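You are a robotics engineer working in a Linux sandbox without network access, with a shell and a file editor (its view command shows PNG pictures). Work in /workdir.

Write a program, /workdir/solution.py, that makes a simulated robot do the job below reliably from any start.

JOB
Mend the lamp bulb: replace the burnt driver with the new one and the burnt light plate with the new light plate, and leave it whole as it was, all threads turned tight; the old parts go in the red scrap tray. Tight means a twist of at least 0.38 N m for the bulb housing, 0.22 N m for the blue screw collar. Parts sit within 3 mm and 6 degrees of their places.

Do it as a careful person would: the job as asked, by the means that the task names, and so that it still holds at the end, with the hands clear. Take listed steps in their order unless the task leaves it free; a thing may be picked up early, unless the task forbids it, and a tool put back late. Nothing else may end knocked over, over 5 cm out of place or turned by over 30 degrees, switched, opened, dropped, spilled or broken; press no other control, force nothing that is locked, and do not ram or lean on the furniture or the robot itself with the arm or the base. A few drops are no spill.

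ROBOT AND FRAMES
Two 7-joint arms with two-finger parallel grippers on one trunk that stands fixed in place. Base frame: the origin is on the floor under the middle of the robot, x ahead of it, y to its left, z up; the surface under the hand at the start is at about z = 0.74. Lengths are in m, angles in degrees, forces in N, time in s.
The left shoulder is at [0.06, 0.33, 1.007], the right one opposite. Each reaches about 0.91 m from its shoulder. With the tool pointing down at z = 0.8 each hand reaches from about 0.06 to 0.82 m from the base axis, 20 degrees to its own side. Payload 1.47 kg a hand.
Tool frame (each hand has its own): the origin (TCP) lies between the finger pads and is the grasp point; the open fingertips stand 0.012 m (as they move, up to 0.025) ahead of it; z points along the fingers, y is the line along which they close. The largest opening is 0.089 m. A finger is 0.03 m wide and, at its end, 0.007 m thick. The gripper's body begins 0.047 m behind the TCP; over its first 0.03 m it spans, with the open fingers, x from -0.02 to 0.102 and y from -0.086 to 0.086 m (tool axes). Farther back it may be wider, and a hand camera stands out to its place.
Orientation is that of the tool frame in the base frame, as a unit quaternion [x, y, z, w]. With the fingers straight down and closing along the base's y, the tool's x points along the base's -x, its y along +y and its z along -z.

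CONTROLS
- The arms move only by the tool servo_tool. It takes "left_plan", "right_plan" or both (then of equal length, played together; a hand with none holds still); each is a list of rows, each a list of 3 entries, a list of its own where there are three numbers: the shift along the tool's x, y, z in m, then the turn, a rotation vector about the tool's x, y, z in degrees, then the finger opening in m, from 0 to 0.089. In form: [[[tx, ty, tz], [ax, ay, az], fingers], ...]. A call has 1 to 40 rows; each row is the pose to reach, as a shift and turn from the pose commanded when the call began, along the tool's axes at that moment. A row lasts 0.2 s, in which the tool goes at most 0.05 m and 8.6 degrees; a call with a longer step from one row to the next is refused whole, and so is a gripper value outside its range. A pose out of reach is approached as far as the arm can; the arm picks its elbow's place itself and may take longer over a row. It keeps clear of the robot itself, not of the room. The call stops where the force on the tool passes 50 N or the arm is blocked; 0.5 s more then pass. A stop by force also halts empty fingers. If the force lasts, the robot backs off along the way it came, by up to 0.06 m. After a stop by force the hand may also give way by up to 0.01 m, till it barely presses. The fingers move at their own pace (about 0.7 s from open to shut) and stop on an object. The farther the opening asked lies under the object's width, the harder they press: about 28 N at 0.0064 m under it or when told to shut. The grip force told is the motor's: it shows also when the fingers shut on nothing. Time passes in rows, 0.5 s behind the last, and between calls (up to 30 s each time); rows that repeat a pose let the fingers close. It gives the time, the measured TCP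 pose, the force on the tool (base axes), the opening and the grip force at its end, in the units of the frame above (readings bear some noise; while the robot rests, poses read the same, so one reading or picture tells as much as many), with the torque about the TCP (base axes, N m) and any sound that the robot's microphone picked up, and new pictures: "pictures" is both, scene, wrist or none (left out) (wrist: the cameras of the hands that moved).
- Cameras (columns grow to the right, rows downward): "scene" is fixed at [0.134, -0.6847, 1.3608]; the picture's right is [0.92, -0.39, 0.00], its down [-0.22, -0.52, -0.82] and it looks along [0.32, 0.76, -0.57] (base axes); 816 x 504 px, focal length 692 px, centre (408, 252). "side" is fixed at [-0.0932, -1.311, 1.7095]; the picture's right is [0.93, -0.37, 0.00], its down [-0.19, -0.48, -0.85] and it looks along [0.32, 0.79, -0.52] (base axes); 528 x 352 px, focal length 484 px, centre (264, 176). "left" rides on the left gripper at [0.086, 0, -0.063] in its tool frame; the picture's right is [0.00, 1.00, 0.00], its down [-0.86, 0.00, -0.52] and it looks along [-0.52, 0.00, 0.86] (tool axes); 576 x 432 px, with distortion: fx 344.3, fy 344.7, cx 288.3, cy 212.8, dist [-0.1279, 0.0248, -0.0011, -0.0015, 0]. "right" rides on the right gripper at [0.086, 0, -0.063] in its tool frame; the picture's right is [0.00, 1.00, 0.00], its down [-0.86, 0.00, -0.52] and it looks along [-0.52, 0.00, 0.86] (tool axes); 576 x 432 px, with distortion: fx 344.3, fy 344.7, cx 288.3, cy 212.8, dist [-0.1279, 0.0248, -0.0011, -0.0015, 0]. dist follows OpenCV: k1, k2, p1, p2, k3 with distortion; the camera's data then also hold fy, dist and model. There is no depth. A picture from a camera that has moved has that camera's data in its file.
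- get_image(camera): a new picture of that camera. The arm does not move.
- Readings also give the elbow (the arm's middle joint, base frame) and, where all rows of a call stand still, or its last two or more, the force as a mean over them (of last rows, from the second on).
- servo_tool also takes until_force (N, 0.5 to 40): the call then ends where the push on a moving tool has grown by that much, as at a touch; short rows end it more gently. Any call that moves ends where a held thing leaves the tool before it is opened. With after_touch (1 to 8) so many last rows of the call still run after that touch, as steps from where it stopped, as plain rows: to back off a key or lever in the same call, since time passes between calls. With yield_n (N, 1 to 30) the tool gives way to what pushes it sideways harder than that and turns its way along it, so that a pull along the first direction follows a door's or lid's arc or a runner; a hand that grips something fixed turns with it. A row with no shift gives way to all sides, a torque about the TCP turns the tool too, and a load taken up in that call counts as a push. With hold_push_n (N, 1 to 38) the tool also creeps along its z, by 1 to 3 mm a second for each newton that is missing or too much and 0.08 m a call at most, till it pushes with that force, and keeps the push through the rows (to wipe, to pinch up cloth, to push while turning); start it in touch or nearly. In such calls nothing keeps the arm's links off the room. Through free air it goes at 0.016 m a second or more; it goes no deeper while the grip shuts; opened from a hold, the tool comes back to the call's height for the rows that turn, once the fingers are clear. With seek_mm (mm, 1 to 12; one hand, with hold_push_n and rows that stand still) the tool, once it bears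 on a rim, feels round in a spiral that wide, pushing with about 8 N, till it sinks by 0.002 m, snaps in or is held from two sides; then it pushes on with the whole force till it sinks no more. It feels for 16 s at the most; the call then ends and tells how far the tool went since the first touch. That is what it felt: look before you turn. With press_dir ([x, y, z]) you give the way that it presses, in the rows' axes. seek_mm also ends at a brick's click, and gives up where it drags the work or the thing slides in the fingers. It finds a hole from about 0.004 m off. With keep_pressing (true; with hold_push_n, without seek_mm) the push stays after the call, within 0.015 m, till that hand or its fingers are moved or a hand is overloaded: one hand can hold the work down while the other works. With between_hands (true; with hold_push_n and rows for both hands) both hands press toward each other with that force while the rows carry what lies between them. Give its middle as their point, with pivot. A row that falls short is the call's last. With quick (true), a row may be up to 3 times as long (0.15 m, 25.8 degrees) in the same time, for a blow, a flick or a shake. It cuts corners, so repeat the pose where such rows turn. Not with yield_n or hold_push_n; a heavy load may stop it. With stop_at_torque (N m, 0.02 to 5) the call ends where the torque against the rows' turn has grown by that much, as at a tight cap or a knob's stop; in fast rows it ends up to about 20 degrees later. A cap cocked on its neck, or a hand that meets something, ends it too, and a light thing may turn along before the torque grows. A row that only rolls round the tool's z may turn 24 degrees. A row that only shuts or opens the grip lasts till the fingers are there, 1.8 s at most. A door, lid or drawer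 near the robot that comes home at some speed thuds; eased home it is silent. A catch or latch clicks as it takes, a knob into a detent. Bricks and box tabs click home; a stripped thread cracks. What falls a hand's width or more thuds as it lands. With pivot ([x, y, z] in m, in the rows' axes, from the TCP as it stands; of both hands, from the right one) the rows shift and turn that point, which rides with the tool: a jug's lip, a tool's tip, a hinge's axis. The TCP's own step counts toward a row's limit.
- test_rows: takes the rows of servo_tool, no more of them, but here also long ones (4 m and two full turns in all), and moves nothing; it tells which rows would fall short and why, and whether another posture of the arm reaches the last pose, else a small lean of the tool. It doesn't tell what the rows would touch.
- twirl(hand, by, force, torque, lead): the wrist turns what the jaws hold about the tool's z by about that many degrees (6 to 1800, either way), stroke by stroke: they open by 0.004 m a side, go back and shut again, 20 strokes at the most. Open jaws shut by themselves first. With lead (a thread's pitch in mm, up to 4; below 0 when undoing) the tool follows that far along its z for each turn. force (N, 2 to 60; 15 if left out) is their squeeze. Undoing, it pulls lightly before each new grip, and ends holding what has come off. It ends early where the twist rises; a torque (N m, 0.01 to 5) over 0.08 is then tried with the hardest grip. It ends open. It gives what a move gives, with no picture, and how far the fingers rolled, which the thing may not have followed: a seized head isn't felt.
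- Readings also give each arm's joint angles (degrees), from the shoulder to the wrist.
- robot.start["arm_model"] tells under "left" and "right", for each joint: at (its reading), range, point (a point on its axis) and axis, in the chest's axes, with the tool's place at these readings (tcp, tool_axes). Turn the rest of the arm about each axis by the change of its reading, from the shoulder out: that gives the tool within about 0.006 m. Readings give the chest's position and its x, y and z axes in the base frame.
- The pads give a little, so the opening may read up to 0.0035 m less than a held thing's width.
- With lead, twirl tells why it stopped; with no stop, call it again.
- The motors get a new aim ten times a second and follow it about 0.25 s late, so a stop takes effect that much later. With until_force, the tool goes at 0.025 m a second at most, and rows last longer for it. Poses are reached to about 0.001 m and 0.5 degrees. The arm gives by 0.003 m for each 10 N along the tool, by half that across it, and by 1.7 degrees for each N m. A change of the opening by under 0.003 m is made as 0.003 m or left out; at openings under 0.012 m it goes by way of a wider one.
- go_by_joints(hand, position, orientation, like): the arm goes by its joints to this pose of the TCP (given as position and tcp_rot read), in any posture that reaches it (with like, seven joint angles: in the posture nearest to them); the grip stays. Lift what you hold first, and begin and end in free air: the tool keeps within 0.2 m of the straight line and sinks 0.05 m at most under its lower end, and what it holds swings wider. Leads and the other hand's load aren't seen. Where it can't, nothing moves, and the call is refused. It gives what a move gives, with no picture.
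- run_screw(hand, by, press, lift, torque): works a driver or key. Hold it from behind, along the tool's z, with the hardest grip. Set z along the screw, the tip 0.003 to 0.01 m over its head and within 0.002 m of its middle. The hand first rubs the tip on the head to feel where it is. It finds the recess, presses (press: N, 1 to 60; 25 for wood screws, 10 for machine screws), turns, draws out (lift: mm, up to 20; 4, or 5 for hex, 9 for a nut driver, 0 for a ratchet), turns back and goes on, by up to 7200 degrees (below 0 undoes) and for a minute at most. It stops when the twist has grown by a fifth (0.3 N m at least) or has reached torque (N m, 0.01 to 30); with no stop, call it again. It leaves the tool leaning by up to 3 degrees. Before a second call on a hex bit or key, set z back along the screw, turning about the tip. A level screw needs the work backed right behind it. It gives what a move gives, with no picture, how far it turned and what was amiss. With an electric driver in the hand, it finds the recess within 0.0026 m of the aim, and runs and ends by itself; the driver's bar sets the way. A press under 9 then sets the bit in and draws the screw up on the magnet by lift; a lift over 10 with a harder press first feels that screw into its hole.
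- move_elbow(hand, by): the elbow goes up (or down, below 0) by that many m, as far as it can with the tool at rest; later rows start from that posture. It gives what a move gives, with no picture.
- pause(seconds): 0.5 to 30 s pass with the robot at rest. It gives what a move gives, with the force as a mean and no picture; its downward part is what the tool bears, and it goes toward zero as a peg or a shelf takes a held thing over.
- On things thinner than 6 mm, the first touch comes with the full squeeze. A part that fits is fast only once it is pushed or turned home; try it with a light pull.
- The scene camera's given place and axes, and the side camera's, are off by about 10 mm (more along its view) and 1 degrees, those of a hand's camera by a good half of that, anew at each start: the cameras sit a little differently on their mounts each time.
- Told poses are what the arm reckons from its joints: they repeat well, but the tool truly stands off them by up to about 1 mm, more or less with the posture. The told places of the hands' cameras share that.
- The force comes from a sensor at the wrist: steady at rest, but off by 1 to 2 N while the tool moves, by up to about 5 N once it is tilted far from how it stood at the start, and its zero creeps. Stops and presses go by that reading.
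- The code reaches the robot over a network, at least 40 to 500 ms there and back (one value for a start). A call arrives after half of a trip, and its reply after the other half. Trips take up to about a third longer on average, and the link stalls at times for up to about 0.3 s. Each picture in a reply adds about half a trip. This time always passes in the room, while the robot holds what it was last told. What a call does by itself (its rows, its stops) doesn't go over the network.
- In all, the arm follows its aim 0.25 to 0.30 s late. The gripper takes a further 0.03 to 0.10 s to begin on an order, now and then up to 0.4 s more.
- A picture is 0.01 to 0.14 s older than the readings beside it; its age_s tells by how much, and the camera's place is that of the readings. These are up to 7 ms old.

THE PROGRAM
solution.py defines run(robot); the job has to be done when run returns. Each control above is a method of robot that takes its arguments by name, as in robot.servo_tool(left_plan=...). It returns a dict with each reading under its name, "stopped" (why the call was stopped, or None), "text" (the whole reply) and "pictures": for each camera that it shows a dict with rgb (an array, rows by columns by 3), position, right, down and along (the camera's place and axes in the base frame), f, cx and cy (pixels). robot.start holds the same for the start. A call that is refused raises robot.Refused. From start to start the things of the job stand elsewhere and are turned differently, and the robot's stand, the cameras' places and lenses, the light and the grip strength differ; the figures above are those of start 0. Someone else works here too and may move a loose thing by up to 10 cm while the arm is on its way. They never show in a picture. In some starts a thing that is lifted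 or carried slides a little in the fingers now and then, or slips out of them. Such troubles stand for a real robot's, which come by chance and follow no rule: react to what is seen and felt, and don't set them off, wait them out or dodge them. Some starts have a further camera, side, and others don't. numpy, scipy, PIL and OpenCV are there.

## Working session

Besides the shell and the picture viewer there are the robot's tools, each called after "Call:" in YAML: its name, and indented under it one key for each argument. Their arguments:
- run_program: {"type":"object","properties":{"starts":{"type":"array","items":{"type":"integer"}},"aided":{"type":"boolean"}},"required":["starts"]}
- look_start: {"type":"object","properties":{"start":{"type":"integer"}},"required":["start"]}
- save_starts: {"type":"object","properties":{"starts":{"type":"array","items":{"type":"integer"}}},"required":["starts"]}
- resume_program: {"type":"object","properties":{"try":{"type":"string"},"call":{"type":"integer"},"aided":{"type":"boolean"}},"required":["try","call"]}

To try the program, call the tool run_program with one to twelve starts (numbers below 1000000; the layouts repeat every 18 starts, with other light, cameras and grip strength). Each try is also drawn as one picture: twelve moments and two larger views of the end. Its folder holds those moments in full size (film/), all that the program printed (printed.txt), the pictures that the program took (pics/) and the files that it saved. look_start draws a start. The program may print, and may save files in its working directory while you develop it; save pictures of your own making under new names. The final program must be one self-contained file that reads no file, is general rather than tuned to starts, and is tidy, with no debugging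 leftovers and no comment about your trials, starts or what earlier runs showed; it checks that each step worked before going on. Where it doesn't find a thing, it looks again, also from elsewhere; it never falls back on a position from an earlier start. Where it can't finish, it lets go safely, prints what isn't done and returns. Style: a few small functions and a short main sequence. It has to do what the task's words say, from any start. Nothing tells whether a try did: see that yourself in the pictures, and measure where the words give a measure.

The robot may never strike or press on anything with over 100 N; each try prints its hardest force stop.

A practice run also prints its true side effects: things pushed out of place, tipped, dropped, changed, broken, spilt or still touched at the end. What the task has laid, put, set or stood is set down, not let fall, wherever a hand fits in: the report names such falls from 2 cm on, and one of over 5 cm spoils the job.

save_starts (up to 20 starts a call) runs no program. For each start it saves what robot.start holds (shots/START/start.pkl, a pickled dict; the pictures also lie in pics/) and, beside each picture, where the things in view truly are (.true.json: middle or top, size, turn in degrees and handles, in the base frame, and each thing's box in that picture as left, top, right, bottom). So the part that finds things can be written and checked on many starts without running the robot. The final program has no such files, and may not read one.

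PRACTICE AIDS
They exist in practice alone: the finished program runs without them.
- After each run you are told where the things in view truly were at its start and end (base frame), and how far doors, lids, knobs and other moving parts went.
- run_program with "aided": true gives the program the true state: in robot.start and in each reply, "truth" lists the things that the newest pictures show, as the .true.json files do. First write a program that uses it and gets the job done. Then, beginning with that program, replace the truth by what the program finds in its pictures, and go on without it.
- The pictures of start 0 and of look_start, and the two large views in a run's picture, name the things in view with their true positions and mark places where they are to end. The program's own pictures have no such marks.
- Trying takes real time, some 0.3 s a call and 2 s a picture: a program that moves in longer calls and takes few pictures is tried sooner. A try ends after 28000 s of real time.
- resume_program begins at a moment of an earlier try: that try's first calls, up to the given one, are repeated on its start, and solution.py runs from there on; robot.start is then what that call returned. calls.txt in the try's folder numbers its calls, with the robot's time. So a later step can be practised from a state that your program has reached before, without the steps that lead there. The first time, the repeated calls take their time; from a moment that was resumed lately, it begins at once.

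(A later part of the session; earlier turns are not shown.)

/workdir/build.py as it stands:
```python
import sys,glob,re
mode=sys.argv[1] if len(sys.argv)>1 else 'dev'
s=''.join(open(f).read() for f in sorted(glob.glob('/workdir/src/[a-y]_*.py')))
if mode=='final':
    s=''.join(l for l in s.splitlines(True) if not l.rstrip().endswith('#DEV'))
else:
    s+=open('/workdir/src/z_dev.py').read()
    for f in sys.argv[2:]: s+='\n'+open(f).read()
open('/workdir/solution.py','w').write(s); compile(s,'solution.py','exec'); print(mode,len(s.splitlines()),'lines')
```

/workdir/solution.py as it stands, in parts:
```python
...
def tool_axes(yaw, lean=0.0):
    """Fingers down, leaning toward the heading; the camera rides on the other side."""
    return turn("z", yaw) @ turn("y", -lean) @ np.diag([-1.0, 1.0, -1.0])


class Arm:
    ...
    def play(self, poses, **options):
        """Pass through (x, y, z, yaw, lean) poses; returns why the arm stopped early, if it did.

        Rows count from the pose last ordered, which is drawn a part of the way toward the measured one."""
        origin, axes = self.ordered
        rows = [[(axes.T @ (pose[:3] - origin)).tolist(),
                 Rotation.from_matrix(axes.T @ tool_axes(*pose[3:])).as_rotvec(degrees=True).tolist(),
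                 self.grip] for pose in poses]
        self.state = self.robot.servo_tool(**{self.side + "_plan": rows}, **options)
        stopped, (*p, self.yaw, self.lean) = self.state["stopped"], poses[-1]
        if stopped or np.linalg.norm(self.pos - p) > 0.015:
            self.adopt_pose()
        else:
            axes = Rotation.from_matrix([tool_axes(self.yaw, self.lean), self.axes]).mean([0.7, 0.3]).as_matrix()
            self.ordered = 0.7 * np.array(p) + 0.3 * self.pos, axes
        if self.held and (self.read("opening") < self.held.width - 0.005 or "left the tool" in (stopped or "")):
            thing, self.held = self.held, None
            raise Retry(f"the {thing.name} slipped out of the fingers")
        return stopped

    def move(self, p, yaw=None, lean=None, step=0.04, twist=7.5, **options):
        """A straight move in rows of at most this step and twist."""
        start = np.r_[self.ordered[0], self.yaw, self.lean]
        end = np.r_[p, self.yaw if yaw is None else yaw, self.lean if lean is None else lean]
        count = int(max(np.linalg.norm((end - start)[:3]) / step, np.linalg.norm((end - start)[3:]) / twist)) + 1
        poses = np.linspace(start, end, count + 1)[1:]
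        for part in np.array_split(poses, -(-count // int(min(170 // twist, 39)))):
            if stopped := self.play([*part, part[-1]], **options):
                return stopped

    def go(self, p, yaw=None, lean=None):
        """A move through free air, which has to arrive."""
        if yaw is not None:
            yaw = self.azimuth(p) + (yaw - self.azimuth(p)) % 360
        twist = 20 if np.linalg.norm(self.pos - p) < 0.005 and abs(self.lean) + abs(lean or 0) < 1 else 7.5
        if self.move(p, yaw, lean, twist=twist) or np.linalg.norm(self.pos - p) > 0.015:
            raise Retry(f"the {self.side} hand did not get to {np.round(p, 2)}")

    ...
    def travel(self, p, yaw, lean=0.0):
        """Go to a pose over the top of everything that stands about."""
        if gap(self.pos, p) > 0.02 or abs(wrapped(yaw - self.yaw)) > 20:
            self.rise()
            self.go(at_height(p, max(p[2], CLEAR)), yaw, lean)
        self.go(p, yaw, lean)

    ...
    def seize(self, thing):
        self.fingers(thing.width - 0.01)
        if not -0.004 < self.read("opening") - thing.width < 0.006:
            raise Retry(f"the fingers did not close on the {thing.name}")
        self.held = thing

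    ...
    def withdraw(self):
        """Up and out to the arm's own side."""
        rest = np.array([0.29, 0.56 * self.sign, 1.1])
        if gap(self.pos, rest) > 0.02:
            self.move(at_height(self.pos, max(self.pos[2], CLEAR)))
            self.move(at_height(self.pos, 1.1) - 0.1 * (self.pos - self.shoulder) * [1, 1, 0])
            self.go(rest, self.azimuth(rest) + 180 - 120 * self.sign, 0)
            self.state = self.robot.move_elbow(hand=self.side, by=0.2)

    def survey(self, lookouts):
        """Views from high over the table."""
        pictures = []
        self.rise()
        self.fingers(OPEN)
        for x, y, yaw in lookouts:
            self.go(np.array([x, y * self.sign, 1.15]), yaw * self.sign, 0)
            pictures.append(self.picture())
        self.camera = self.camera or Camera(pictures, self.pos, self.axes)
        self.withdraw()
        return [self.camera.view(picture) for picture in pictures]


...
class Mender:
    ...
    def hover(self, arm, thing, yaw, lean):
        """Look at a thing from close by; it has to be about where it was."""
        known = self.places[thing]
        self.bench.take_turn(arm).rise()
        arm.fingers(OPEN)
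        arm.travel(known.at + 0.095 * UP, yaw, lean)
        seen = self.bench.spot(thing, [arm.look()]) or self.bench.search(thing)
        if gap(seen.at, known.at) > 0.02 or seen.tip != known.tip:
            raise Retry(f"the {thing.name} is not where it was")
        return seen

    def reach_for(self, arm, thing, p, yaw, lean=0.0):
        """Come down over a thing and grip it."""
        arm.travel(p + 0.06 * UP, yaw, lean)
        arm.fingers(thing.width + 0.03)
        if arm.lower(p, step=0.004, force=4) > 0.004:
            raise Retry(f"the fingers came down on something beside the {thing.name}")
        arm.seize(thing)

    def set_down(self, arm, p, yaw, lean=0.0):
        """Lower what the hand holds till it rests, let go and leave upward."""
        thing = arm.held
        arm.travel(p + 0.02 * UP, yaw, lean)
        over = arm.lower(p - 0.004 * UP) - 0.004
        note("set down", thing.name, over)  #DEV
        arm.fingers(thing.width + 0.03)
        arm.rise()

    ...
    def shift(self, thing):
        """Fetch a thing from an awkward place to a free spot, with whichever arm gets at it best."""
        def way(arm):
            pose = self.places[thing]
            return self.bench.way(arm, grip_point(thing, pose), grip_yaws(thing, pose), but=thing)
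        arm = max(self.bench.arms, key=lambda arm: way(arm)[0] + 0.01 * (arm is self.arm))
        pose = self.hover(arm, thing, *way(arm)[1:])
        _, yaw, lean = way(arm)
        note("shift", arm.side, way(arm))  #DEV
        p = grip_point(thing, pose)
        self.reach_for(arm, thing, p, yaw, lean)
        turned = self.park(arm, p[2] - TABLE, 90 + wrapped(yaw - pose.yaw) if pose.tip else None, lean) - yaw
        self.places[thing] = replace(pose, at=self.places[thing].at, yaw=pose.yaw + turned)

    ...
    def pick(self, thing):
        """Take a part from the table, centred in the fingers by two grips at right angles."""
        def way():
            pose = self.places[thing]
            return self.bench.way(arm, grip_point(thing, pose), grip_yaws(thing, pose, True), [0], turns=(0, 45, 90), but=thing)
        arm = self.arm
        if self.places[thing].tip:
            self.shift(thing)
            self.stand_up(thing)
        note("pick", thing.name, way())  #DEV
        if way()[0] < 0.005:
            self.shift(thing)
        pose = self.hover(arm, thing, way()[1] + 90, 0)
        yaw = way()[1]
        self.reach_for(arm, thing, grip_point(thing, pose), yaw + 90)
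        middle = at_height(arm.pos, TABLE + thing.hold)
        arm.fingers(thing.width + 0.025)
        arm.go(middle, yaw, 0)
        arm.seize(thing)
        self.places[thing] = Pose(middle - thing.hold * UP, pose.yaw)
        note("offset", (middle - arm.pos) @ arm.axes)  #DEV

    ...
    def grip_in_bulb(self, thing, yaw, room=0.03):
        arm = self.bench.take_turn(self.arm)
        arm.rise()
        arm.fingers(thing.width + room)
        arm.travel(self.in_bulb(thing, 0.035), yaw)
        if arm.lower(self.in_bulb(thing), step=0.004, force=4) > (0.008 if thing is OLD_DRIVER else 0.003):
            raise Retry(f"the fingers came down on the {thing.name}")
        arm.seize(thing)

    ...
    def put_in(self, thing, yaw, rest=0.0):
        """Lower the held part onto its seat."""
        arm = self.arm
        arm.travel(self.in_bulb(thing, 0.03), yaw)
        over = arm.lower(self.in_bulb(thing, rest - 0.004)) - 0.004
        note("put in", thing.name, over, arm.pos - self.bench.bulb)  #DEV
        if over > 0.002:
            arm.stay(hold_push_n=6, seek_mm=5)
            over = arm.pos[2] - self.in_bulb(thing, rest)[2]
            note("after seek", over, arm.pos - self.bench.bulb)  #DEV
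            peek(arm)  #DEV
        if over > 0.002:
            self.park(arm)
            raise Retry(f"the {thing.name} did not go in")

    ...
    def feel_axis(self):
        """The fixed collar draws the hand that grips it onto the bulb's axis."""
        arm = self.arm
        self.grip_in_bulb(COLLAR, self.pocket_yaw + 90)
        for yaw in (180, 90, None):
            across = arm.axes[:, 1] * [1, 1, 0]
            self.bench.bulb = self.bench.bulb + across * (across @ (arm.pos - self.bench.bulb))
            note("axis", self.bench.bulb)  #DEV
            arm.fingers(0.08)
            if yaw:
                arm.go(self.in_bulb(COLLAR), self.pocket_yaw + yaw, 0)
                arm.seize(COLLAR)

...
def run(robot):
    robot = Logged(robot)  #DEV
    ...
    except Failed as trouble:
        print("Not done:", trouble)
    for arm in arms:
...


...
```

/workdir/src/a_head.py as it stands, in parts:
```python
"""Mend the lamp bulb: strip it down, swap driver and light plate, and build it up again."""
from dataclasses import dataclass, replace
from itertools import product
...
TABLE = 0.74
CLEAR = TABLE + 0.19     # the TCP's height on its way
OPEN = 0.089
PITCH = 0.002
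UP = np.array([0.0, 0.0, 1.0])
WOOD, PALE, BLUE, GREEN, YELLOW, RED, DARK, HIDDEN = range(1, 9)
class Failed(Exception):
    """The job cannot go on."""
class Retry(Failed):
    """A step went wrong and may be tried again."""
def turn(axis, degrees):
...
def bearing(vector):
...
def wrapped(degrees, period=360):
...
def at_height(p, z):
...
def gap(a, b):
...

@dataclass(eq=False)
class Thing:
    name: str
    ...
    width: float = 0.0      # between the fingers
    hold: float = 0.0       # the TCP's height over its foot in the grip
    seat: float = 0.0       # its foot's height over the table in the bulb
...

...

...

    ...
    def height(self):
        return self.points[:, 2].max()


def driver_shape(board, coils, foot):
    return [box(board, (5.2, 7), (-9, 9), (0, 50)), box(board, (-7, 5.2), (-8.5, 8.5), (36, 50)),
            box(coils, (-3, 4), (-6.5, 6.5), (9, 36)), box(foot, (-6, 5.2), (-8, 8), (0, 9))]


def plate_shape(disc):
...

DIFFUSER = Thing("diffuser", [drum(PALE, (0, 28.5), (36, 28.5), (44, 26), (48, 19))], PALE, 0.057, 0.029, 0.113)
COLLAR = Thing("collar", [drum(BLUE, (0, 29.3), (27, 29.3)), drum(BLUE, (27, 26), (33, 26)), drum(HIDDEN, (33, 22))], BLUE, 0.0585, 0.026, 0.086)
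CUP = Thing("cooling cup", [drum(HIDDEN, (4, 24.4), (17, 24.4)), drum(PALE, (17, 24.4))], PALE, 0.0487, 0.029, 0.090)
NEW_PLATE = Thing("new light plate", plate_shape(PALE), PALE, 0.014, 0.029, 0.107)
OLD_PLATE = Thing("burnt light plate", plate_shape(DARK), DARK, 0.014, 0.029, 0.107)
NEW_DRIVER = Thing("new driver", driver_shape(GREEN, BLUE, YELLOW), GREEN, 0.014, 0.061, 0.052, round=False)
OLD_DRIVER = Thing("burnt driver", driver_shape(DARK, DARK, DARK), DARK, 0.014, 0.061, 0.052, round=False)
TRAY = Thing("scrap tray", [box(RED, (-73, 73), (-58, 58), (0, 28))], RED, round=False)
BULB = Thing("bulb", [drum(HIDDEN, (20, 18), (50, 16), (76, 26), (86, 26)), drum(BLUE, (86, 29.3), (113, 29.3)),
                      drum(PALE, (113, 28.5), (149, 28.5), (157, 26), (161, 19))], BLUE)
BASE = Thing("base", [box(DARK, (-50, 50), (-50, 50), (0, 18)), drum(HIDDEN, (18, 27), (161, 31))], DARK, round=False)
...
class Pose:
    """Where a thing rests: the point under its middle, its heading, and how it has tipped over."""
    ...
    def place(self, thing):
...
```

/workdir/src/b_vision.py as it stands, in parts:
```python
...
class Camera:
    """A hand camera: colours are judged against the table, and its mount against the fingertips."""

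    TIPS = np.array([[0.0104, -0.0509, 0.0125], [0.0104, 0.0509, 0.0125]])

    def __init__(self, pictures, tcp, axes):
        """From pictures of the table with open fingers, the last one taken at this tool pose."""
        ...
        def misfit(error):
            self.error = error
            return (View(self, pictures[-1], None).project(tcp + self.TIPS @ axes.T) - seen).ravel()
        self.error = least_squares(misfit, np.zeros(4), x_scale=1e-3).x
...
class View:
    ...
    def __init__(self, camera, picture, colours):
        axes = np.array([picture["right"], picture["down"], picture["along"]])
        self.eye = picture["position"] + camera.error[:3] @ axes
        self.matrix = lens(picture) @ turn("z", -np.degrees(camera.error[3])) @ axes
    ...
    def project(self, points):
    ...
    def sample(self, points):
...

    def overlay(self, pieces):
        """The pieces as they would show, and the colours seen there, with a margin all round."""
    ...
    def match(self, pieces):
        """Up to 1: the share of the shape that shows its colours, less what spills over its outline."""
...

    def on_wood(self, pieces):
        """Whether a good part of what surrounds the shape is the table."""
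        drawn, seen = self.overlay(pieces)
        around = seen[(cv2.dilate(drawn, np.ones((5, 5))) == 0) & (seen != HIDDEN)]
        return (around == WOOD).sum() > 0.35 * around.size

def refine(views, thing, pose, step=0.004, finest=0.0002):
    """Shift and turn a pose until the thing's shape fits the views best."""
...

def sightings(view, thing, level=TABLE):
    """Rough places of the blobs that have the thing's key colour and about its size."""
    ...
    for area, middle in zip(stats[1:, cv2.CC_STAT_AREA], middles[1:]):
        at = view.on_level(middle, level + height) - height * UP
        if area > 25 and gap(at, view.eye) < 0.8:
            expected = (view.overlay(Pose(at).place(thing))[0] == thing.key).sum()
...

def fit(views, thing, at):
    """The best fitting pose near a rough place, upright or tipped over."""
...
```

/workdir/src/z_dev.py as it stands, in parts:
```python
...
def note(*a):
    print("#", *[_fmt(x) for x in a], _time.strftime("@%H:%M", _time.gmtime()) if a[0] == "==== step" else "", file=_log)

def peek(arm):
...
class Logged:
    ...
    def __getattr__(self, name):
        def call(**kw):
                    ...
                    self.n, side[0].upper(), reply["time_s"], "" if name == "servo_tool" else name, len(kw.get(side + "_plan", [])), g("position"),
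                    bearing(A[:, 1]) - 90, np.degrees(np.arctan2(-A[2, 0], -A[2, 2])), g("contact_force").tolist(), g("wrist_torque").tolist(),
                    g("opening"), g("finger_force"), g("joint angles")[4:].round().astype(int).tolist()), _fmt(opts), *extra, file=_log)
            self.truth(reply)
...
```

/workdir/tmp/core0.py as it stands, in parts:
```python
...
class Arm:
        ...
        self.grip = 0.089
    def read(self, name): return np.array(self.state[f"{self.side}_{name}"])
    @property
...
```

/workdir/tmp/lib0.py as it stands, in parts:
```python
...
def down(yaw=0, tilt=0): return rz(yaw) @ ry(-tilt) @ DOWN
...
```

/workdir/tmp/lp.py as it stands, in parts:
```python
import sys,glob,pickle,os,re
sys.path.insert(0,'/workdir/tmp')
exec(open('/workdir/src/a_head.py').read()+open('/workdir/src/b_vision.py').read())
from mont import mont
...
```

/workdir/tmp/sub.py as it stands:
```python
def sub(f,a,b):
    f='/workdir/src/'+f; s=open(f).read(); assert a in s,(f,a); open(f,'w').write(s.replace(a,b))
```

```bash
cd /workdir && cp -r src src_v1 && python3 - <<'E'
import sys; sys.path.insert(0,'tmp')
from sub import sub
sub('a_head.py','from dataclasses import','from contextlib import suppress\nfrom dataclasses import')
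sub('a_head.py','''CLEAR = TABLE + 0.19     # the TCP's height on its way
OPEN = 0.089
PITCH = 0.002
''','''CLEAR = TABLE + 0.165    # the fingertips' height on their way
LEAD = 0.025             # from the TCP to the shut fingertips
OPEN = 0.089
PITCH = 0.002            # of the collar's thread
TIGHT = 0.45             # N m; it passes through the collar's thread and the housing's
''')
sub('a_head.py',"@dataclass(eq=False)\nclass Thing","@dataclass(eq=False, repr=False)\nclass Thing")
sub('a_head.py',"the TCP's height over its foot in the grip","the fingertips' height over its foot in the grip")
sub('a_head.py','''        return self.points[:, 2].max()
''','''        return self.points[:, 2].max()

    @property
    def stances(self):
        """The (yaw, tip, roll) in which it may rest; a slender thing may have tipped over."""
        tipped = [(90, roll) for roll in (0, 90, 180, 270) if self.radius < 0.015]
        return [(yaw, *lie) for yaw in ([0] if self.round else range(0, 360, 45)) for lie in [(0, 0), *tipped]]
''')
s=open('src/a_head.py').read()
s=s.replace('0.057, 0.029,','0.057, 0.004,').replace('0.0585, 0.026,','0.0585, 0.001,').replace('0.0487, 0.029,','0.0487, 0.004,').replace('0.014, 0.029,','0.014, 0.004,').replace('0.014, 0.061,','0.014, 0.036,')
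open('src/a_head.py','w').write(s)

sub('b_vision.py','[[0.0104, -0.0509, 0.0125], [0.0104, 0.0509, 0.0125]]','[[0.0104, -0.0509, 0.0125 - LEAD], [0.0104, 0.0509, 0.0125 - LEAD]]')
sub('b_vision.py','def __init__(self, pictures, tcp, axes)','def __init__(self, pictures, pos, axes)')
sub('b_vision.py','project(tcp + self.TIPS','project(pos + self.TIPS')
sub('b_vision.py','''    def overlay(self, pieces):''','''    def without(self, pieces):
        """The same view with these pieces blotted out."""
        view = copy(self)
        view.colours = self.colours.copy()
        for _, points in pieces:
            if np.all((points - self.eye) @ self.matrix[2] > 0.02):
                cv2.fillConvexPoly(view.colours, cv2.convexHull(self.project(points).astype(np.int32)), HIDDEN)
        return view

    def overlay(self, pieces):''')
sub('a_head.py','from dataclasses import','from copy import copy\nfrom dataclasses import')
sub('b_vision.py','''    def on_wood(self, pieces):
        """Whether a good part of what surrounds the shape is the table."""''','''    def on_ground(self, pieces):
        """Whether a good part of what surrounds the shape is the table or the tray."""''')
sub('b_vision.py','(around == WOOD).sum()','np.isin(around, (WOOD, RED)).sum()')
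sub('b_vision.py','def sightings(view, thing, level=TABLE):','def sightings(view, thing):')
sub('b_vision.py','middle, level + height','middle, TABLE + height')
sub('b_vision.py','if area > 25 and gap(at, view.eye) < 0.8:','if area > 25 and gap(at, view.eye) < 0.8 and abs(at[1]) < 0.5:')
s=open('src/b_vision.py').read()
s=s[:s.index('def fit(views')]
open('src/b_vision.py','w').write(s)
E
cat > src/c_arm.py <<'E'
# ---------------------------------------------------------------- moving

def tool_axes(yaw, lean=0.0):
    """Fingers down, leaning toward the heading; the camera rides on the other side."""
    return turn("z", yaw) @ turn("y", -lean) @ np.diag([-1.0, 1.0, -1.0])


class Arm:
    """One arm, steered by its fingertips. Its wrist turns once round, from the heading away from its shoulder."""

    def __init__(self, robot, side):
        self.robot, self.side, self.state = robot, side, robot.start
        self.sign = 1 if side == "left" else -1
        self.shoulder = np.array([0.06, 0.33 * self.sign, 1.007])
        self.grip, self.camera, self.sounds = OPEN, None, ""
        self.held = self.load = self.load_lean = None
        self.yaw = self.heading(self.pos, 180 + self.sign * self.read("joint angles")[6])
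        self.adopt_pose()

    def read(self, name):
        return np.array(self.state[f"{self.side}_{name}"])

    @property
    def axes(self):
        return Rotation.from_quat(self.read("tcp_rot")).as_matrix()

    @property
    def pos(self):
        return self.read("position") + LEAD * self.axes[:, 2]

    def heading(self, p, by=0.0):
        return bearing(p - self.shoulder) + by

    def adopt_pose(self):
        self.ordered = self.pos, self.axes
        self.yaw += wrapped(bearing(self.axes[:, 1]) - 90 - self.yaw)
        self.lean = np.degrees(np.arctan2(-self.axes[2, 0], -self.axes[2, 2]))

    def play(self, poses, **options):
        """Pass through (x, y, z, yaw, lean) poses; returns why the arm stopped early, if it did.

        Rows count from the pose last ordered, which is drawn a part of the way toward the measured one."""
        origin, axes = self.ordered
        turns = [axes.T @ tool_axes(*pose[3:]) for pose in poses]
        rows = [[(axes.T @ (pose[:3] - origin) + LEAD * (UP - turned[:, 2])).tolist(),
                 Rotation.from_matrix(turned).as_rotvec(degrees=True).tolist(), self.grip]
                for pose, turned in zip(poses, turns)]
        try:
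            self.state = self.robot.servo_tool(**{self.side + "_plan": rows}, **options)
        except self.robot.Refused as reason:
            raise Retry(f"a move was refused: {reason}") from None
        self.sounds += self.state["text"].partition("heard")[2].partition("\n")[0]
        stopped, (*p, self.yaw, self.lean) = self.state["stopped"], poses[-1]
        if stopped or np.linalg.norm(self.pos - p) > 0.015:
            self.adopt_pose()
        else:
            axes = Rotation.from_matrix([tool_axes(self.yaw, self.lean), self.axes]).mean([0.7, 0.3]).as_matrix()
            self.ordered = 0.7 * np.array(p) + 0.3 * self.pos, axes
        if self.held and (self.read("opening") < self.held.width - 0.005 or "left the tool" in (stopped or "")):
            thing, self.held = self.held, None
            raise Retry(f"the {thing.name} slipped out of the fingers")
        return stopped

    def move(self, p, yaw=None, lean=None, step=0.04, twist=7.5, **options):
        """A straight move in rows of at most this step and twist."""
        start = np.r_[self.ordered[0], self.yaw, self.lean]
        end = np.r_[p, self.yaw if yaw is None else yaw, self.lean if lean is None else lean]
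        count = int(max(np.linalg.norm((end - start)[:3]) / step, np.linalg.norm((end - start)[3:]) / twist)) + 1
        poses = np.linspace(start, end, count + 1)[1:]
        for part in np.array_split(poses, -(-count // int(170 // twist))):
            if stopped := self.play([*part, part[-1]], **options):
                return stopped

    def go(self, p, yaw=None, lean=None):
        """A move through free air, which has to arrive."""
        if yaw is not None:
            yaw = self.heading(p, (yaw - self.heading(p)) % 360)
        for _ in range(2):
            rolls = np.linalg.norm(self.ordered[0] - p) < 0.002 and abs(self.lean) + abs(lean or 0) < 1
            if self.move(p, yaw, lean, twist=20 if rolls else 7.5):
                break
            if np.linalg.norm(self.pos - p) < 0.01:
                return
        raise Retry(f"the {self.side} hand did not get to {np.round(p, 2)}")

    def rise(self, z=CLEAR):
        if self.pos[2] < z - 0.005:
            self.go(at_height(self.pos, z), lean=np.clip(self.lean, -20, 20))

    def travel(self, p, yaw, lean=0.0):
        """Go to a pose over the top of everything that stands about."""
        if gap(self.pos, p) > 0.02 or abs(wrapped(yaw - self.yaw)) > 20:
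            self.rise()
            self.go(at_height(p, max(p[2], CLEAR)), yaw, lean)
        self.go(p, yaw, lean)

    def lower(self, p, beyond=0.0, step=0.002, force=3):
        """Sink to the first touch, at most so far beyond a point; returns how far above the point that ended."""
        heights = np.linspace(self.pos[2], p[2] - beyond, max(int((self.pos[2] - p[2] + beyond) / step), 0) + 2)[1:]
        for part in np.array_split(heights, len(heights) // 12 + 1):
            if self.play([np.r_[p[:2], z, self.yaw, self.lean] for z in part], until_force=force):
                break
        return self.pos[2] - p[2]

    def stay(self, **options):
        return self.play([np.r_[self.ordered[0], self.yaw, self.lean]] * 2, **options)

    def fingers(self, opening):
        self.grip, self.held = float(np.clip(opening, 0, OPEN)), None
        self.stay()

    def seize(self, thing, pose=None, slack=0.006):
        """Grip a thing, and note how it rests in relation to the hand."""
        self.fingers(thing.width - 0.01)
        if not -0.004 < self.read("opening") - thing.width < slack:
            raise Retry(f"the fingers did not close on the {thing.name}")
        pose = pose or Pose(self.pos - thing.hold * UP)
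        self.held, self.load_lean = thing, self.lean
        self.load = replace(pose, at=(pose.at - self.pos) * UP, yaw=pose.yaw - self.yaw)

    def let_go(self, room=0.03):
        self.fingers(self.read("opening") + room)
        self.rise()

    def picture(self):
        if not self.held and self.grip < OPEN:
            self.fingers(OPEN)
        return self.robot.get_image(camera=self.side)["pictures"][self.side]

    def look(self):
        return self.camera.view(self.picture())

    def look_round(self, p):
        """Views of a place from three sides."""
        p = at_height(p + 0.15 * (self.shoulder - p), 0.97)
        views = []
        for by in (60, 180, 300)[::1 if self.yaw < self.heading(self.pos, 180) else -1]:
            self.travel(p, self.heading(p, by))
            views.append(self.look())
        return views

    def survey(self, lookouts):
        """Views from high over the table."""
        pictures = []
        self.rise()
        for x, y, yaw in lookouts:
            self.go(np.array([x, y * self.sign, 1.125]), yaw * self.sign, 0)
            pictures.append(self.picture())
        self.camera = self.camera or Camera(pictures, self.pos, self.axes)
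        self.withdraw()
        return [self.camera.view(picture) for picture in pictures]

    def withdraw(self):
        """Up and out to the arm's own side."""
        rest = np.array([0.29, 0.56 * self.sign, 1.075])
        if gap(self.pos, rest) > 0.02:
            self.rise()
            self.move(at_height(self.pos + 0.1 * (self.shoulder - self.pos), rest[2]))
            self.go(rest, self.heading(rest, 180 - 120 * self.sign), 0)
            self.state = self.robot.move_elbow(hand=self.side, by=0.2)


E
cat > src/d_bench.py <<'E'
# ---------------------------------------------------------------- the table and what stands on it

LOOKOUTS = [(0.25, 0.25, 10), (0.27, 0.05, -20), (0.5, 0.2, 10)]
OTHER_LOOKOUTS = [(0.4, 0.35, -90), (0.55, 0.1, 130), (0.4, 0.0, 50)]
YAWS = np.arange(0, 360, 15)
CELL = 0.005
GRID = np.stack(np.meshgrid(np.arange(0, 1, CELL), np.arange(-0.6, 0.6, CELL), [TABLE], indexing="ij"), -1)[:, :, 0]
HAND = np.array([*product((-15, 15), (-62, 62), [-35]), *product((-15, 15), (-80, 80), [-55]),
                 *product((-22, 22), (-86, -43, 0, 43, 86), [-72]), *product((60, 102), (-20, 20), [-72]),
                 *product((-45, 45), (-55, 0, 55), (-125, -205, -295))]) / 1000


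class Bench:
    """Where things are, and where there is room. A part without a place is in the bulb or in a hand."""

    def __init__(self, arms):
        self.arms, self.places, self.fixed = arms, {}, []
        for arm in arms:
            arm.withdraw()
        views = [view for arm in arms for view in arm.survey(LOOKOUTS)]
        bare = np.isin([view.sample(GRID) for view in views], (WOOD, RED)).any(axis=0)
        bare = cv2.medianBlur(bare.astype(np.uint8), 3) > 0
        self.room = (distance_transform_edt(bare) - distance_transform_edt(~bare)) * CELL
        cv2.imwrite("room.png", np.clip(128 + self.room * 1200 + 30 * np.sign(self.room), 0, 255)[::-1, ::-1].astype(np.uint8))  #DEV
        for thing in (BULB, TRAY, NEW_DRIVER, NEW_PLATE):
            self.spot(thing, views) or self.search(thing)
        self.bulb = self.places.pop(BULB).at
        base = max((refine(views, BASE, Pose(self.bulb, yaw)) for yaw in (-30, 0, 30)), key=lambda pose: pose.score)
        self.base_yaw, self.fixed = wrapped(base.yaw, 90), base.place(BASE)
        note("base", self.bulb, self.base_yaw)  #DEV

    def in_tray(self, p):
        tray = self.places.get(TRAY)
        return bool(tray) and np.all(abs(turn("z", -tray.yaw) @ (p - tray.at))[:2] < (0.07, 0.055))

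    def spot(self, thing, views):
        """Note the thing's place, if the views show it apart from the other things."""
        others = [piece for other, pose in self.places.items() if other not in (thing, TRAY) for piece in pose.place(other)]
        views = [view.without(others + self.fixed) for view in views]
        poses = []
        for view in views:
            for at in sightings(view, thing):
                at = at + TRAY_FLOOR * UP * (thing is not TRAY and self.in_tray(at))
                fits = [refine([view], thing, Pose(at, *stance), finest=0.002) for stance in thing.stances]
                poses += [pose for pose in fits if pose.score > 0.5 and (thing is BULB or view.on_ground(pose.place(thing)))]
        note("spot", thing.name, *[(p.at[:2], round(p.yaw), p.tip, p.roll, round(p.score, 2), round(sum(max(v.match(p.place(thing)), 0) for v in views), 2)) for p in sorted(poses, key=lambda p: -sum(max(v.match(p.place(thing)), 0) for v in views))[:3]])  #DEV
        if poses:
            best = max(poses, key=lambda pose: sum(max(view.match(pose.place(thing)), 0) for view in views))
            self.places[thing] = refine([view for view in views if view.match(best.place(thing)) > 0.4], thing, best)
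            note("   at", self.places[thing])  #DEV
            return self.places[thing]

    def search(self, thing):
        for lookouts, arm in product((LOOKOUTS, OTHER_LOOKOUTS), self.arms[::-1]):
            if pose := self.spot(thing, self.take_turn(arm).survey(lookouts)):
                return pose
        raise Failed(f"the {thing.name} is nowhere to be seen")

    def take_turn(self, arm):
        """Get the other arm out of this one's way."""
        for other in self.arms:
            if other is not arm:
                other.withdraw()
        self.active = arm
        return arm

    def clearance(self, points, but=None):
        """How far points keep from things; what is unknown is taken to slope up from the bare table."""
        cells = np.clip(((points - GRID[0, 0])[..., :2] / CELL).round().astype(int), 0, np.array(self.room.shape) - 1)
        heights = points[..., 2] - TABLE
        drums = [(self.bulb, 0.03, 0.12)] + [(pose.at, thing.radius, thing.height)
                                             for thing, pose in self.places.items() if thing is not but]
        return np.min([self.room[cells[..., 0], cells[..., 1]] + heights / 2, heights]
                      + [np.maximum(gap(points, at) - radius, heights - top) for at, radius, top in drums], axis=0)

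    def ease(self, arm, p, yaw, lean=0.0, but=None):
        """The least margin of a hand's pose: to things, to the ends of its reach, to its wrist's stops."""
        axes = tool_axes(yaw, lean)
        reach = np.linalg.norm(at_height(p, CLEAR) - 0.295 * axes[:, 2] - arm.shoulder)
        roll = abs(wrapped(yaw - arm.heading(p))) - 20
        return min(self.clearance(p + HAND @ axes.T, but).min(), 0.72 - reach, reach - 0.3, roll / 1000, 0.03)

    def way(self, arm, p, yaws=YAWS, leans=(0, -10, 10, -20, 20), turns=(0,), but=None):
        """(margin, yaw, lean) of the easiest way to hold the hand at a point and turn it there."""
        ways = [(min(self.ease(arm, p, yaw + extra, lean, but) for extra in turns) - abs(lean) / 500, yaw, lean)
                for yaw, lean in product(yaws, leans)]
        return max(ways, key=lambda way: way[0] - abs(wrapped(way[1] - arm.heading(p, 150))) / 1e5)

    def free_spots(self, arms):
        """(merit, spot) of the roomiest places near the bulb that these arms reach."""
        spots = GRID[::4, ::4].reshape(-1, 3)
        room = np.min([self.room[::4, ::4].ravel(), gap(spots, self.bulb) - 0.07]
                      + [gap(spots, pose.at) - thing.radius for thing, pose in self.places.items()]
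                      + [0.26 - abs(gap(spots, arm.shoulder) - 0.48) for arm in arms], axis=0)
        merits = np.minimum(room, 0.085) - 0.05 * gap(spots, self.bulb) - 0.03 * spots[:, 0]
        return [(merits[k], spots[k]) for k in np.argsort(-merits)[:40]]


E
cat > src/e_job.py <<'E'
# ---------------------------------------------------------------- handling parts

def grip_yaws(thing, pose, across=(0, 90, 180, 270)):
    return YAWS if thing.round else pose.yaw + np.array((0, 180) if pose.tip else across)


def grip_point(thing, pose, lean=0.0):
    return pose.at + ((0.004 if pose.tip else thing.hold) + abs(lean) / 5000) * UP


def by_the_head(pose):
    """The point, yaw and lean at which the hand takes a lying driver to stand it up."""
    return pose.at + turn("z", pose.yaw) @ [-0.014, 0, 0.007], pose.yaw, 25


class Handler:
    """Picking up and setting down. One arm works on the bulb; the other only hands things on."""

    def __init__(self, arms):
        self.bench = bench = Bench(arms)
        self.places = bench.places
        self.arm = min(arms, key=lambda arm: gap([bench.bulb, bench.places[TRAY].at], arm.shoulder).max())
        bench.take_turn(self.arm)

    def hover(self, arm, thing, yaw, lean=0.0):
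        """Look at a thing from close by; it has to be about where it was."""
        known = self.places[thing]
        self.bench.take_turn(arm)
        views = [] if thing.round else arm.look_round(known.at)
        arm.travel(known.at + 0.07 * UP, yaw, lean)
        seen = self.bench.spot(thing, views + [arm.look()])
        if not seen or gap(seen.at, known.at) > 0.02 or seen.tip != known.tip:
            raise Retry(f"the {thing.name} is not where it was")
        return seen

    def reach_for(self, arm, thing, p, yaw, lean=0.0):
        """Come down over a thing on the table and grip it."""
        arm.travel(p + 0.06 * UP, yaw, lean)
        arm.fingers(thing.width + 0.03)
        if arm.lower(p, step=0.004, force=4) > 0.004:
            raise Retry(f"the fingers came down on something beside the {thing.name}")
        arm.seize(thing, self.places.pop(thing))

    def set_down(self, arm, spot, yaw, lean):
        """Lower what the hand holds till it rests, let go and leave upward."""
        thing, p = arm.held, spot - arm.load.at
        arm.travel(p + 0.035 * UP, yaw, lean)
        over = arm.lower(p, beyond=0.008)
        note("set down", thing.name, over)  #DEV
        if over > 0.016:
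            raise Retry(f"something is in the way of the {thing.name}")
        self.places[thing] = replace(arm.load, at=spot, yaw=arm.load.yaw + yaw)
        arm.let_go()

    def park(self, arm):
        """Set what the hand holds down on a free spot, where the working arm can take it up again."""
        def merit(option):
            (room, spot), yaw = option
            margins = [0.02, bench.ease(arm, spot - load.at, yaw, arm.load_lean)]
            if load.tip:
                margins.append(bench.ease(self.arm, *by_the_head(Pose(spot, load.yaw + yaw))))
            return room + 2 * min(margins) - abs(wrapped(yaw - arm.heading(spot, 150))) / 1e5
        bench, load = self.bench, arm.load
        for _ in range(4):
            (_, spot), yaw = max(product(bench.free_spots({arm, self.arm}), YAWS), key=merit)
            note("park", spot, yaw - arm.heading(spot), _, bench.ease(arm, spot - load.at, yaw, arm.load_lean))  #DEV
            arm.travel(at_height(spot, CLEAR), yaw)
            if np.isin(arm.look().sample(GRID)[gap(GRID, spot) < 0.045], (WOOD, HIDDEN)).mean() > 0.9:
                return self.set_down(arm, spot, yaw, arm.load_lean)
            bench.room = np.minimum(bench.room, gap(GRID, spot) - 0.045)
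        raise Retry(f"there is no room for the {arm.held.name}")

    def shift(self, thing):
        """Fetch a thing from an awkward place to a free spot, with whichever arm gets at it best."""
        def way(arm):
            pose = self.places[thing]
            return self.bench.way(arm, grip_point(thing, pose), grip_yaws(thing, pose), but=thing)
        arm = max(self.bench.arms, key=lambda arm: way(arm)[0] + 0.01 * (arm is self.arm))
        pose = self.hover(arm, thing, *way(arm)[1:])
        _, yaw, lean = way(arm)
        note("shift", arm.side, way(arm))  #DEV
        self.reach_for(arm, thing, grip_point(thing, pose, lean), yaw, lean)
        self.park(arm)

    def stand_up(self, thing):
        """Take a lying driver with a leaning hand, and tip it a quarter turn onto its foot."""
        arm = self.arm
        note("stand up", self.bench.ease(arm, *by_the_head(self.places[thing]), but=thing))  #DEV
        if self.bench.ease(arm, *by_the_head(self.places[thing]), but=thing) < 0.005:
            self.shift(thing)
        pose = self.hover(arm, thing, self.places[thing].yaw)
        self.reach_for(arm, thing, *by_the_head(pose))
        arm.load, arm.load_lean = Pose(-0.039 * UP, pose.roll), arm.lean - 90
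        self.park(arm)

    def pick(self, thing):
        """Take a part from the table, centred in the fingers by two grips at right angles."""
        def way():
            pose = self.places[thing]
            return self.bench.way(arm, grip_point(thing, pose), grip_yaws(thing, pose, (90, 270)), [0], (0, 45, 90), thing)
        arm = self.arm
        if self.places[thing].tip:
            self.stand_up(thing)
        note("pick", thing.name, way())  #DEV
        if way()[0] < 0.005:
            self.shift(thing)
        pose = self.hover(arm, thing, way()[1] + 90)
        yaw = way()[1]
        self.reach_for(arm, thing, grip_point(thing, pose), yaw + 90)
        self.places[thing] = pose = replace(pose, at=at_height(arm.pos, pose.at[2]))
        arm.fingers(thing.width + 0.025)
        arm.go(grip_point(thing, pose), yaw, 0)
        arm.seize(thing, self.places.pop(thing), slack=0.003)
        note("offset", (grip_point(thing, pose) - arm.pos) @ arm.axes)  #DEV

    def find_tray(self):
        arm, bench = self.arm, self.bench
        return bench.spot(TRAY, [arm.look()]) or bench.spot(TRAY, arm.look_round(arm.pos)) or bench.search(TRAY)

    def put_in_tray(self):
        """Set what the hand holds down in the emptier half of the tray."""
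        arm, bench, thing = self.arm, self.bench, self.arm.held
        for _ in range(4):
            tray = self.places[TRAY]
            halves = [tray.at + turn("z", tray.yaw) @ [x, 0, TRAY_FLOOR] for x in (0.03, -0.03)]
            spot = max(halves, key=lambda half: gap(half, self.places.get(OLD_PLATE, Pose(arm.shoulder)).at))
            _, yaw, lean = bench.way(arm, spot - arm.load.at, but=TRAY)
            bench.take_turn(arm).travel(at_height(spot, CLEAR), yaw, lean)
            if gap(self.find_tray().at, tray.at) < 0.012:
                self.set_down(arm, spot, yaw, lean)
                self.find_tray()
                if bench.in_tray(spot):
                    return
                break
        raise Retry(f"the tray moved away from under the {thing.name}")

    def recover(self, thing):
        """After a mishap: empty the hand, back off, and see where the thing is now."""
        arm = self.bench.active
        if arm.held:
            self.park(arm)
        arm.let_go(0.004)
        peek(arm)  #DEV
        loose = self.places.pop(thing, None) or gap(arm.pos, self.bench.bulb) > 0.03
        if not self.bench.spot(thing, arm.look_round(arm.pos)) and loose:
            self.bench.search(thing)


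# ---------------------------------------------------------------- the job

class Mender(Handler):
    """The steps. Each starts from wherever its part is, so that it can be tried again."""

    def __init__(self, arms):
        super().__init__(arms)
        self.upset = None
        self.arm.travel(self.bench.bulb + 0.195 * UP, self.arm.heading(self.bench.bulb, 100))
        self.bench.bulb = refine([self.arm.look()], BULB, Pose(self.bench.bulb)).at
        note("bulb", self.bench.bulb)  #DEV

    def persist(self, step, thing):
        for attempt in range(7):
            try:
                note("==== step", step.__name__, thing.name)  #DEV
                if attempt:
                    self.upset = thing
                    self.recover(thing)
                return step(self, thing)
            except Retry as trouble:
                print(trouble)
                note("RETRY", trouble)  #DEV
        raise Failed(f"the {thing.name} keeps giving trouble")

    def in_bulb(self, thing, over=0.0):
        return self.bench.bulb + (thing.seat + thing.hold + over) * UP

    def grip_in_bulb(self, thing):
        """The fingers go into the housing for a seated driver, and stop on its rim for one that may lean."""
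        arm = self.bench.take_turn(self.arm)
        arm.rise()
        arm.fingers(thing.width + (NARROW if thing is OLD_DRIVER and thing is not self.upset else 0.03))
        arm.travel(self.in_bulb(thing, 0.035), self.bench.base_yaw + 90)
        over = arm.lower(self.in_bulb(thing), step=0.004, force=4)
        if over > 0.012:
            raise Retry(f"the fingers came down on the {thing.name}")
        if over > 0.002:
            arm.go(arm.pos + 0.002 * UP)
        arm.seize(thing, Pose(self.in_bulb(thing, -thing.hold), self.bench.base_yaw))

    def regrip_collar(self, height, by):
        self.arm.fingers(0.078)
        self.arm.go(self.in_bulb(COLLAR, height), self.arm.heading(self.bench.bulb, by), 0)
        self.arm.seize(COLLAR)

    def feel_axis(self, collar):
        """The fixed collar draws the hand that grips it onto the bulb's axis."""
        arm, bench = self.arm, self.bench
        self.grip_in_bulb(collar)
        for by in (180, 90, None):
            across = arm.axes[:, 1] * [1, 1, 0]
            bench.bulb = bench.bulb + across * (across @ (arm.pos - bench.bulb))
            note("axis", bench.bulb)  #DEV
            if by:
                self.regrip_collar(0, by + bench.base_yaw - arm.heading(bench.bulb))
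        arm.let_go()

    def unscrew(self):
        arm = self.arm
        for stroke in range(8):
            self.regrip_collar(stroke * PITCH * 2 / 3, 55)
            arm.move(self.in_bulb(COLLAR, (stroke + 1) * PITCH * 2 / 3), arm.yaw + 240, twist=15)
            if stroke >= 4 and not arm.move(arm.pos + 0.012 * UP, step=0.002, until_force=5):
                return

    def lift_out(self, thing):
        arm = self.arm
        self.grip_in_bulb(thing)
        if thing is COLLAR:
            self.unscrew()
        if arm.move(self.in_bulb(thing, 0.024), step=0.003, until_force=8 if thing is COLLAR else 40):
            arm.let_go(NARROW)
            raise Retry(f"the {thing.name} does not come off")
        arm.rise()

    def take_off(self, thing):
        if thing not in self.places:
            self.lift_out(thing)
            self.park(self.arm)

    def scrap(self, thing):
        if thing not in self.places:
            self.lift_out(thing)
        elif self.bench.in_tray(self.places[thing].at):
            return
        else:
            self.pick(thing)
        self.put_in_tray()

    def seat(self, thing, rest=0.0):
        """Fetch a part and lower it onto its seat, where it rests so high over its final place."""
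        arm = self.arm
        self.take_off(thing)
        self.pick(thing)
        yaw = arm.heading(self.bench.bulb, 180) if thing.round else self.bench.base_yaw - arm.load.yaw
        p = self.in_bulb(thing, rest)
        arm.travel(self.in_bulb(thing, 0.03), yaw)
        over = arm.lower(p, beyond=0.004)
        note("put in", thing.name, over, arm.pos - self.bench.bulb)  #DEV
        if over > 0.002:
            arm.stay(hold_push_n=6, seek_mm=5)
            note("after seek", arm.pos[2] - p[2], arm.pos - self.bench.bulb)  #DEV
        if arm.pos[2] - p[2] > 0.002:
            peek(arm)  #DEV
            raise Retry(f"the {thing.name} did not go in")

    def put_in(self, thing):
        self.seat(thing)
        self.arm.let_go(NARROW if thing is NEW_DRIVER else 0.02)

    def screw_on(self, collar):
        arm, height = self.arm, 3 * PITCH
        self.seat(collar, height)
        for _ in range(9):
            yaw, by = arm.yaw, arm.yaw - arm.heading(self.bench.bulb, 55)
            stopped = arm.move(self.in_bulb(collar, height - PITCH * by / 360), yaw - by, twist=8, stop_at_torque=0.12)
            height -= PITCH * (yaw - arm.yaw) / 360
            if stopped:
                break
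            self.regrip_collar(height, 295)
        note("collar height", height)  #DEV
        arm.fingers(0.078)
        slack = arm.read("wrist_torque")[2]
        self.regrip_collar(0, 200)
        while height < 0.002 and arm.yaw > arm.heading(self.bench.bulb, 80):
            arm.move(self.in_bulb(collar), arm.yaw - 4)
            if arm.read("wrist_torque")[2] - slack > TIGHT:
                return arm.let_go()
        arm.let_go()
        raise Retry("the collar did not screw home")

    def snap_on(self, diffuser):
        arm = self.arm
        arm.sounds = ""
        self.seat(diffuser, 0.001)
        arm.let_go()
        top = self.bench.bulb + (diffuser.seat + diffuser.height) * UP
        arm.rise(top[2] + 0.015)
        arm.fingers(0.01)
        arm.lower(top, beyond=0.003)
        for _ in range(25):
            if "snap" in arm.sounds or arm.read("contact_force")[2] > 43 or arm.move(arm.ordered[0] - 0.002 * UP):
                break
        arm.rise(top[2] + 0.03)
        if "snap" not in arm.sounds:
            raise Retry("the diffuser did not snap on")


STEPS = [(Mender.take_off, DIFFUSER), (Mender.feel_axis, COLLAR), (Mender.take_off, COLLAR),
         (Mender.scrap, OLD_PLATE), (Mender.take_off, CUP), (Mender.scrap, OLD_DRIVER),
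         (Mender.put_in, NEW_DRIVER), (Mender.put_in, CUP), (Mender.put_in, NEW_PLATE),
         (Mender.screw_on, COLLAR), (Mender.snap_on, DIFFUSER)]


def run(robot):
    robot = Logged(robot)  #DEV
    arms = [Arm(robot, "right"), Arm(robot, "left")]
    steps, mender = list(STEPS), None
    try:
        mender = Mender(arms)
        while steps:
            mender.persist(*steps[0])
            del steps[0]
        print("The bulb is mended.")
    except Failed as trouble:
        print(f"Stopped: {trouble}.")
        print("Not done:", ", ".join(f"{step.__name__.replace('_', ' ')} {thing.name}" for step, thing in steps))
    for arm in arms:
        with suppress(Failed):
            if arm.held:
                mender.park(arm)
            arm.let_go(0.004)
            arm.withdraw()
E
python3 - <<'E'
import sys; sys.path.insert(0,'/workdir/tmp')
from sub import sub
sub('a_head.py','PITCH = 0.002 ','NARROW = 0.0045          # the fingers\' play round a driver inside the housing\nTRAY_FLOOR = 0.004\nPITCH = 0.002 ')
E
python3 build.py dev
```

```text
dev 915 lines
```

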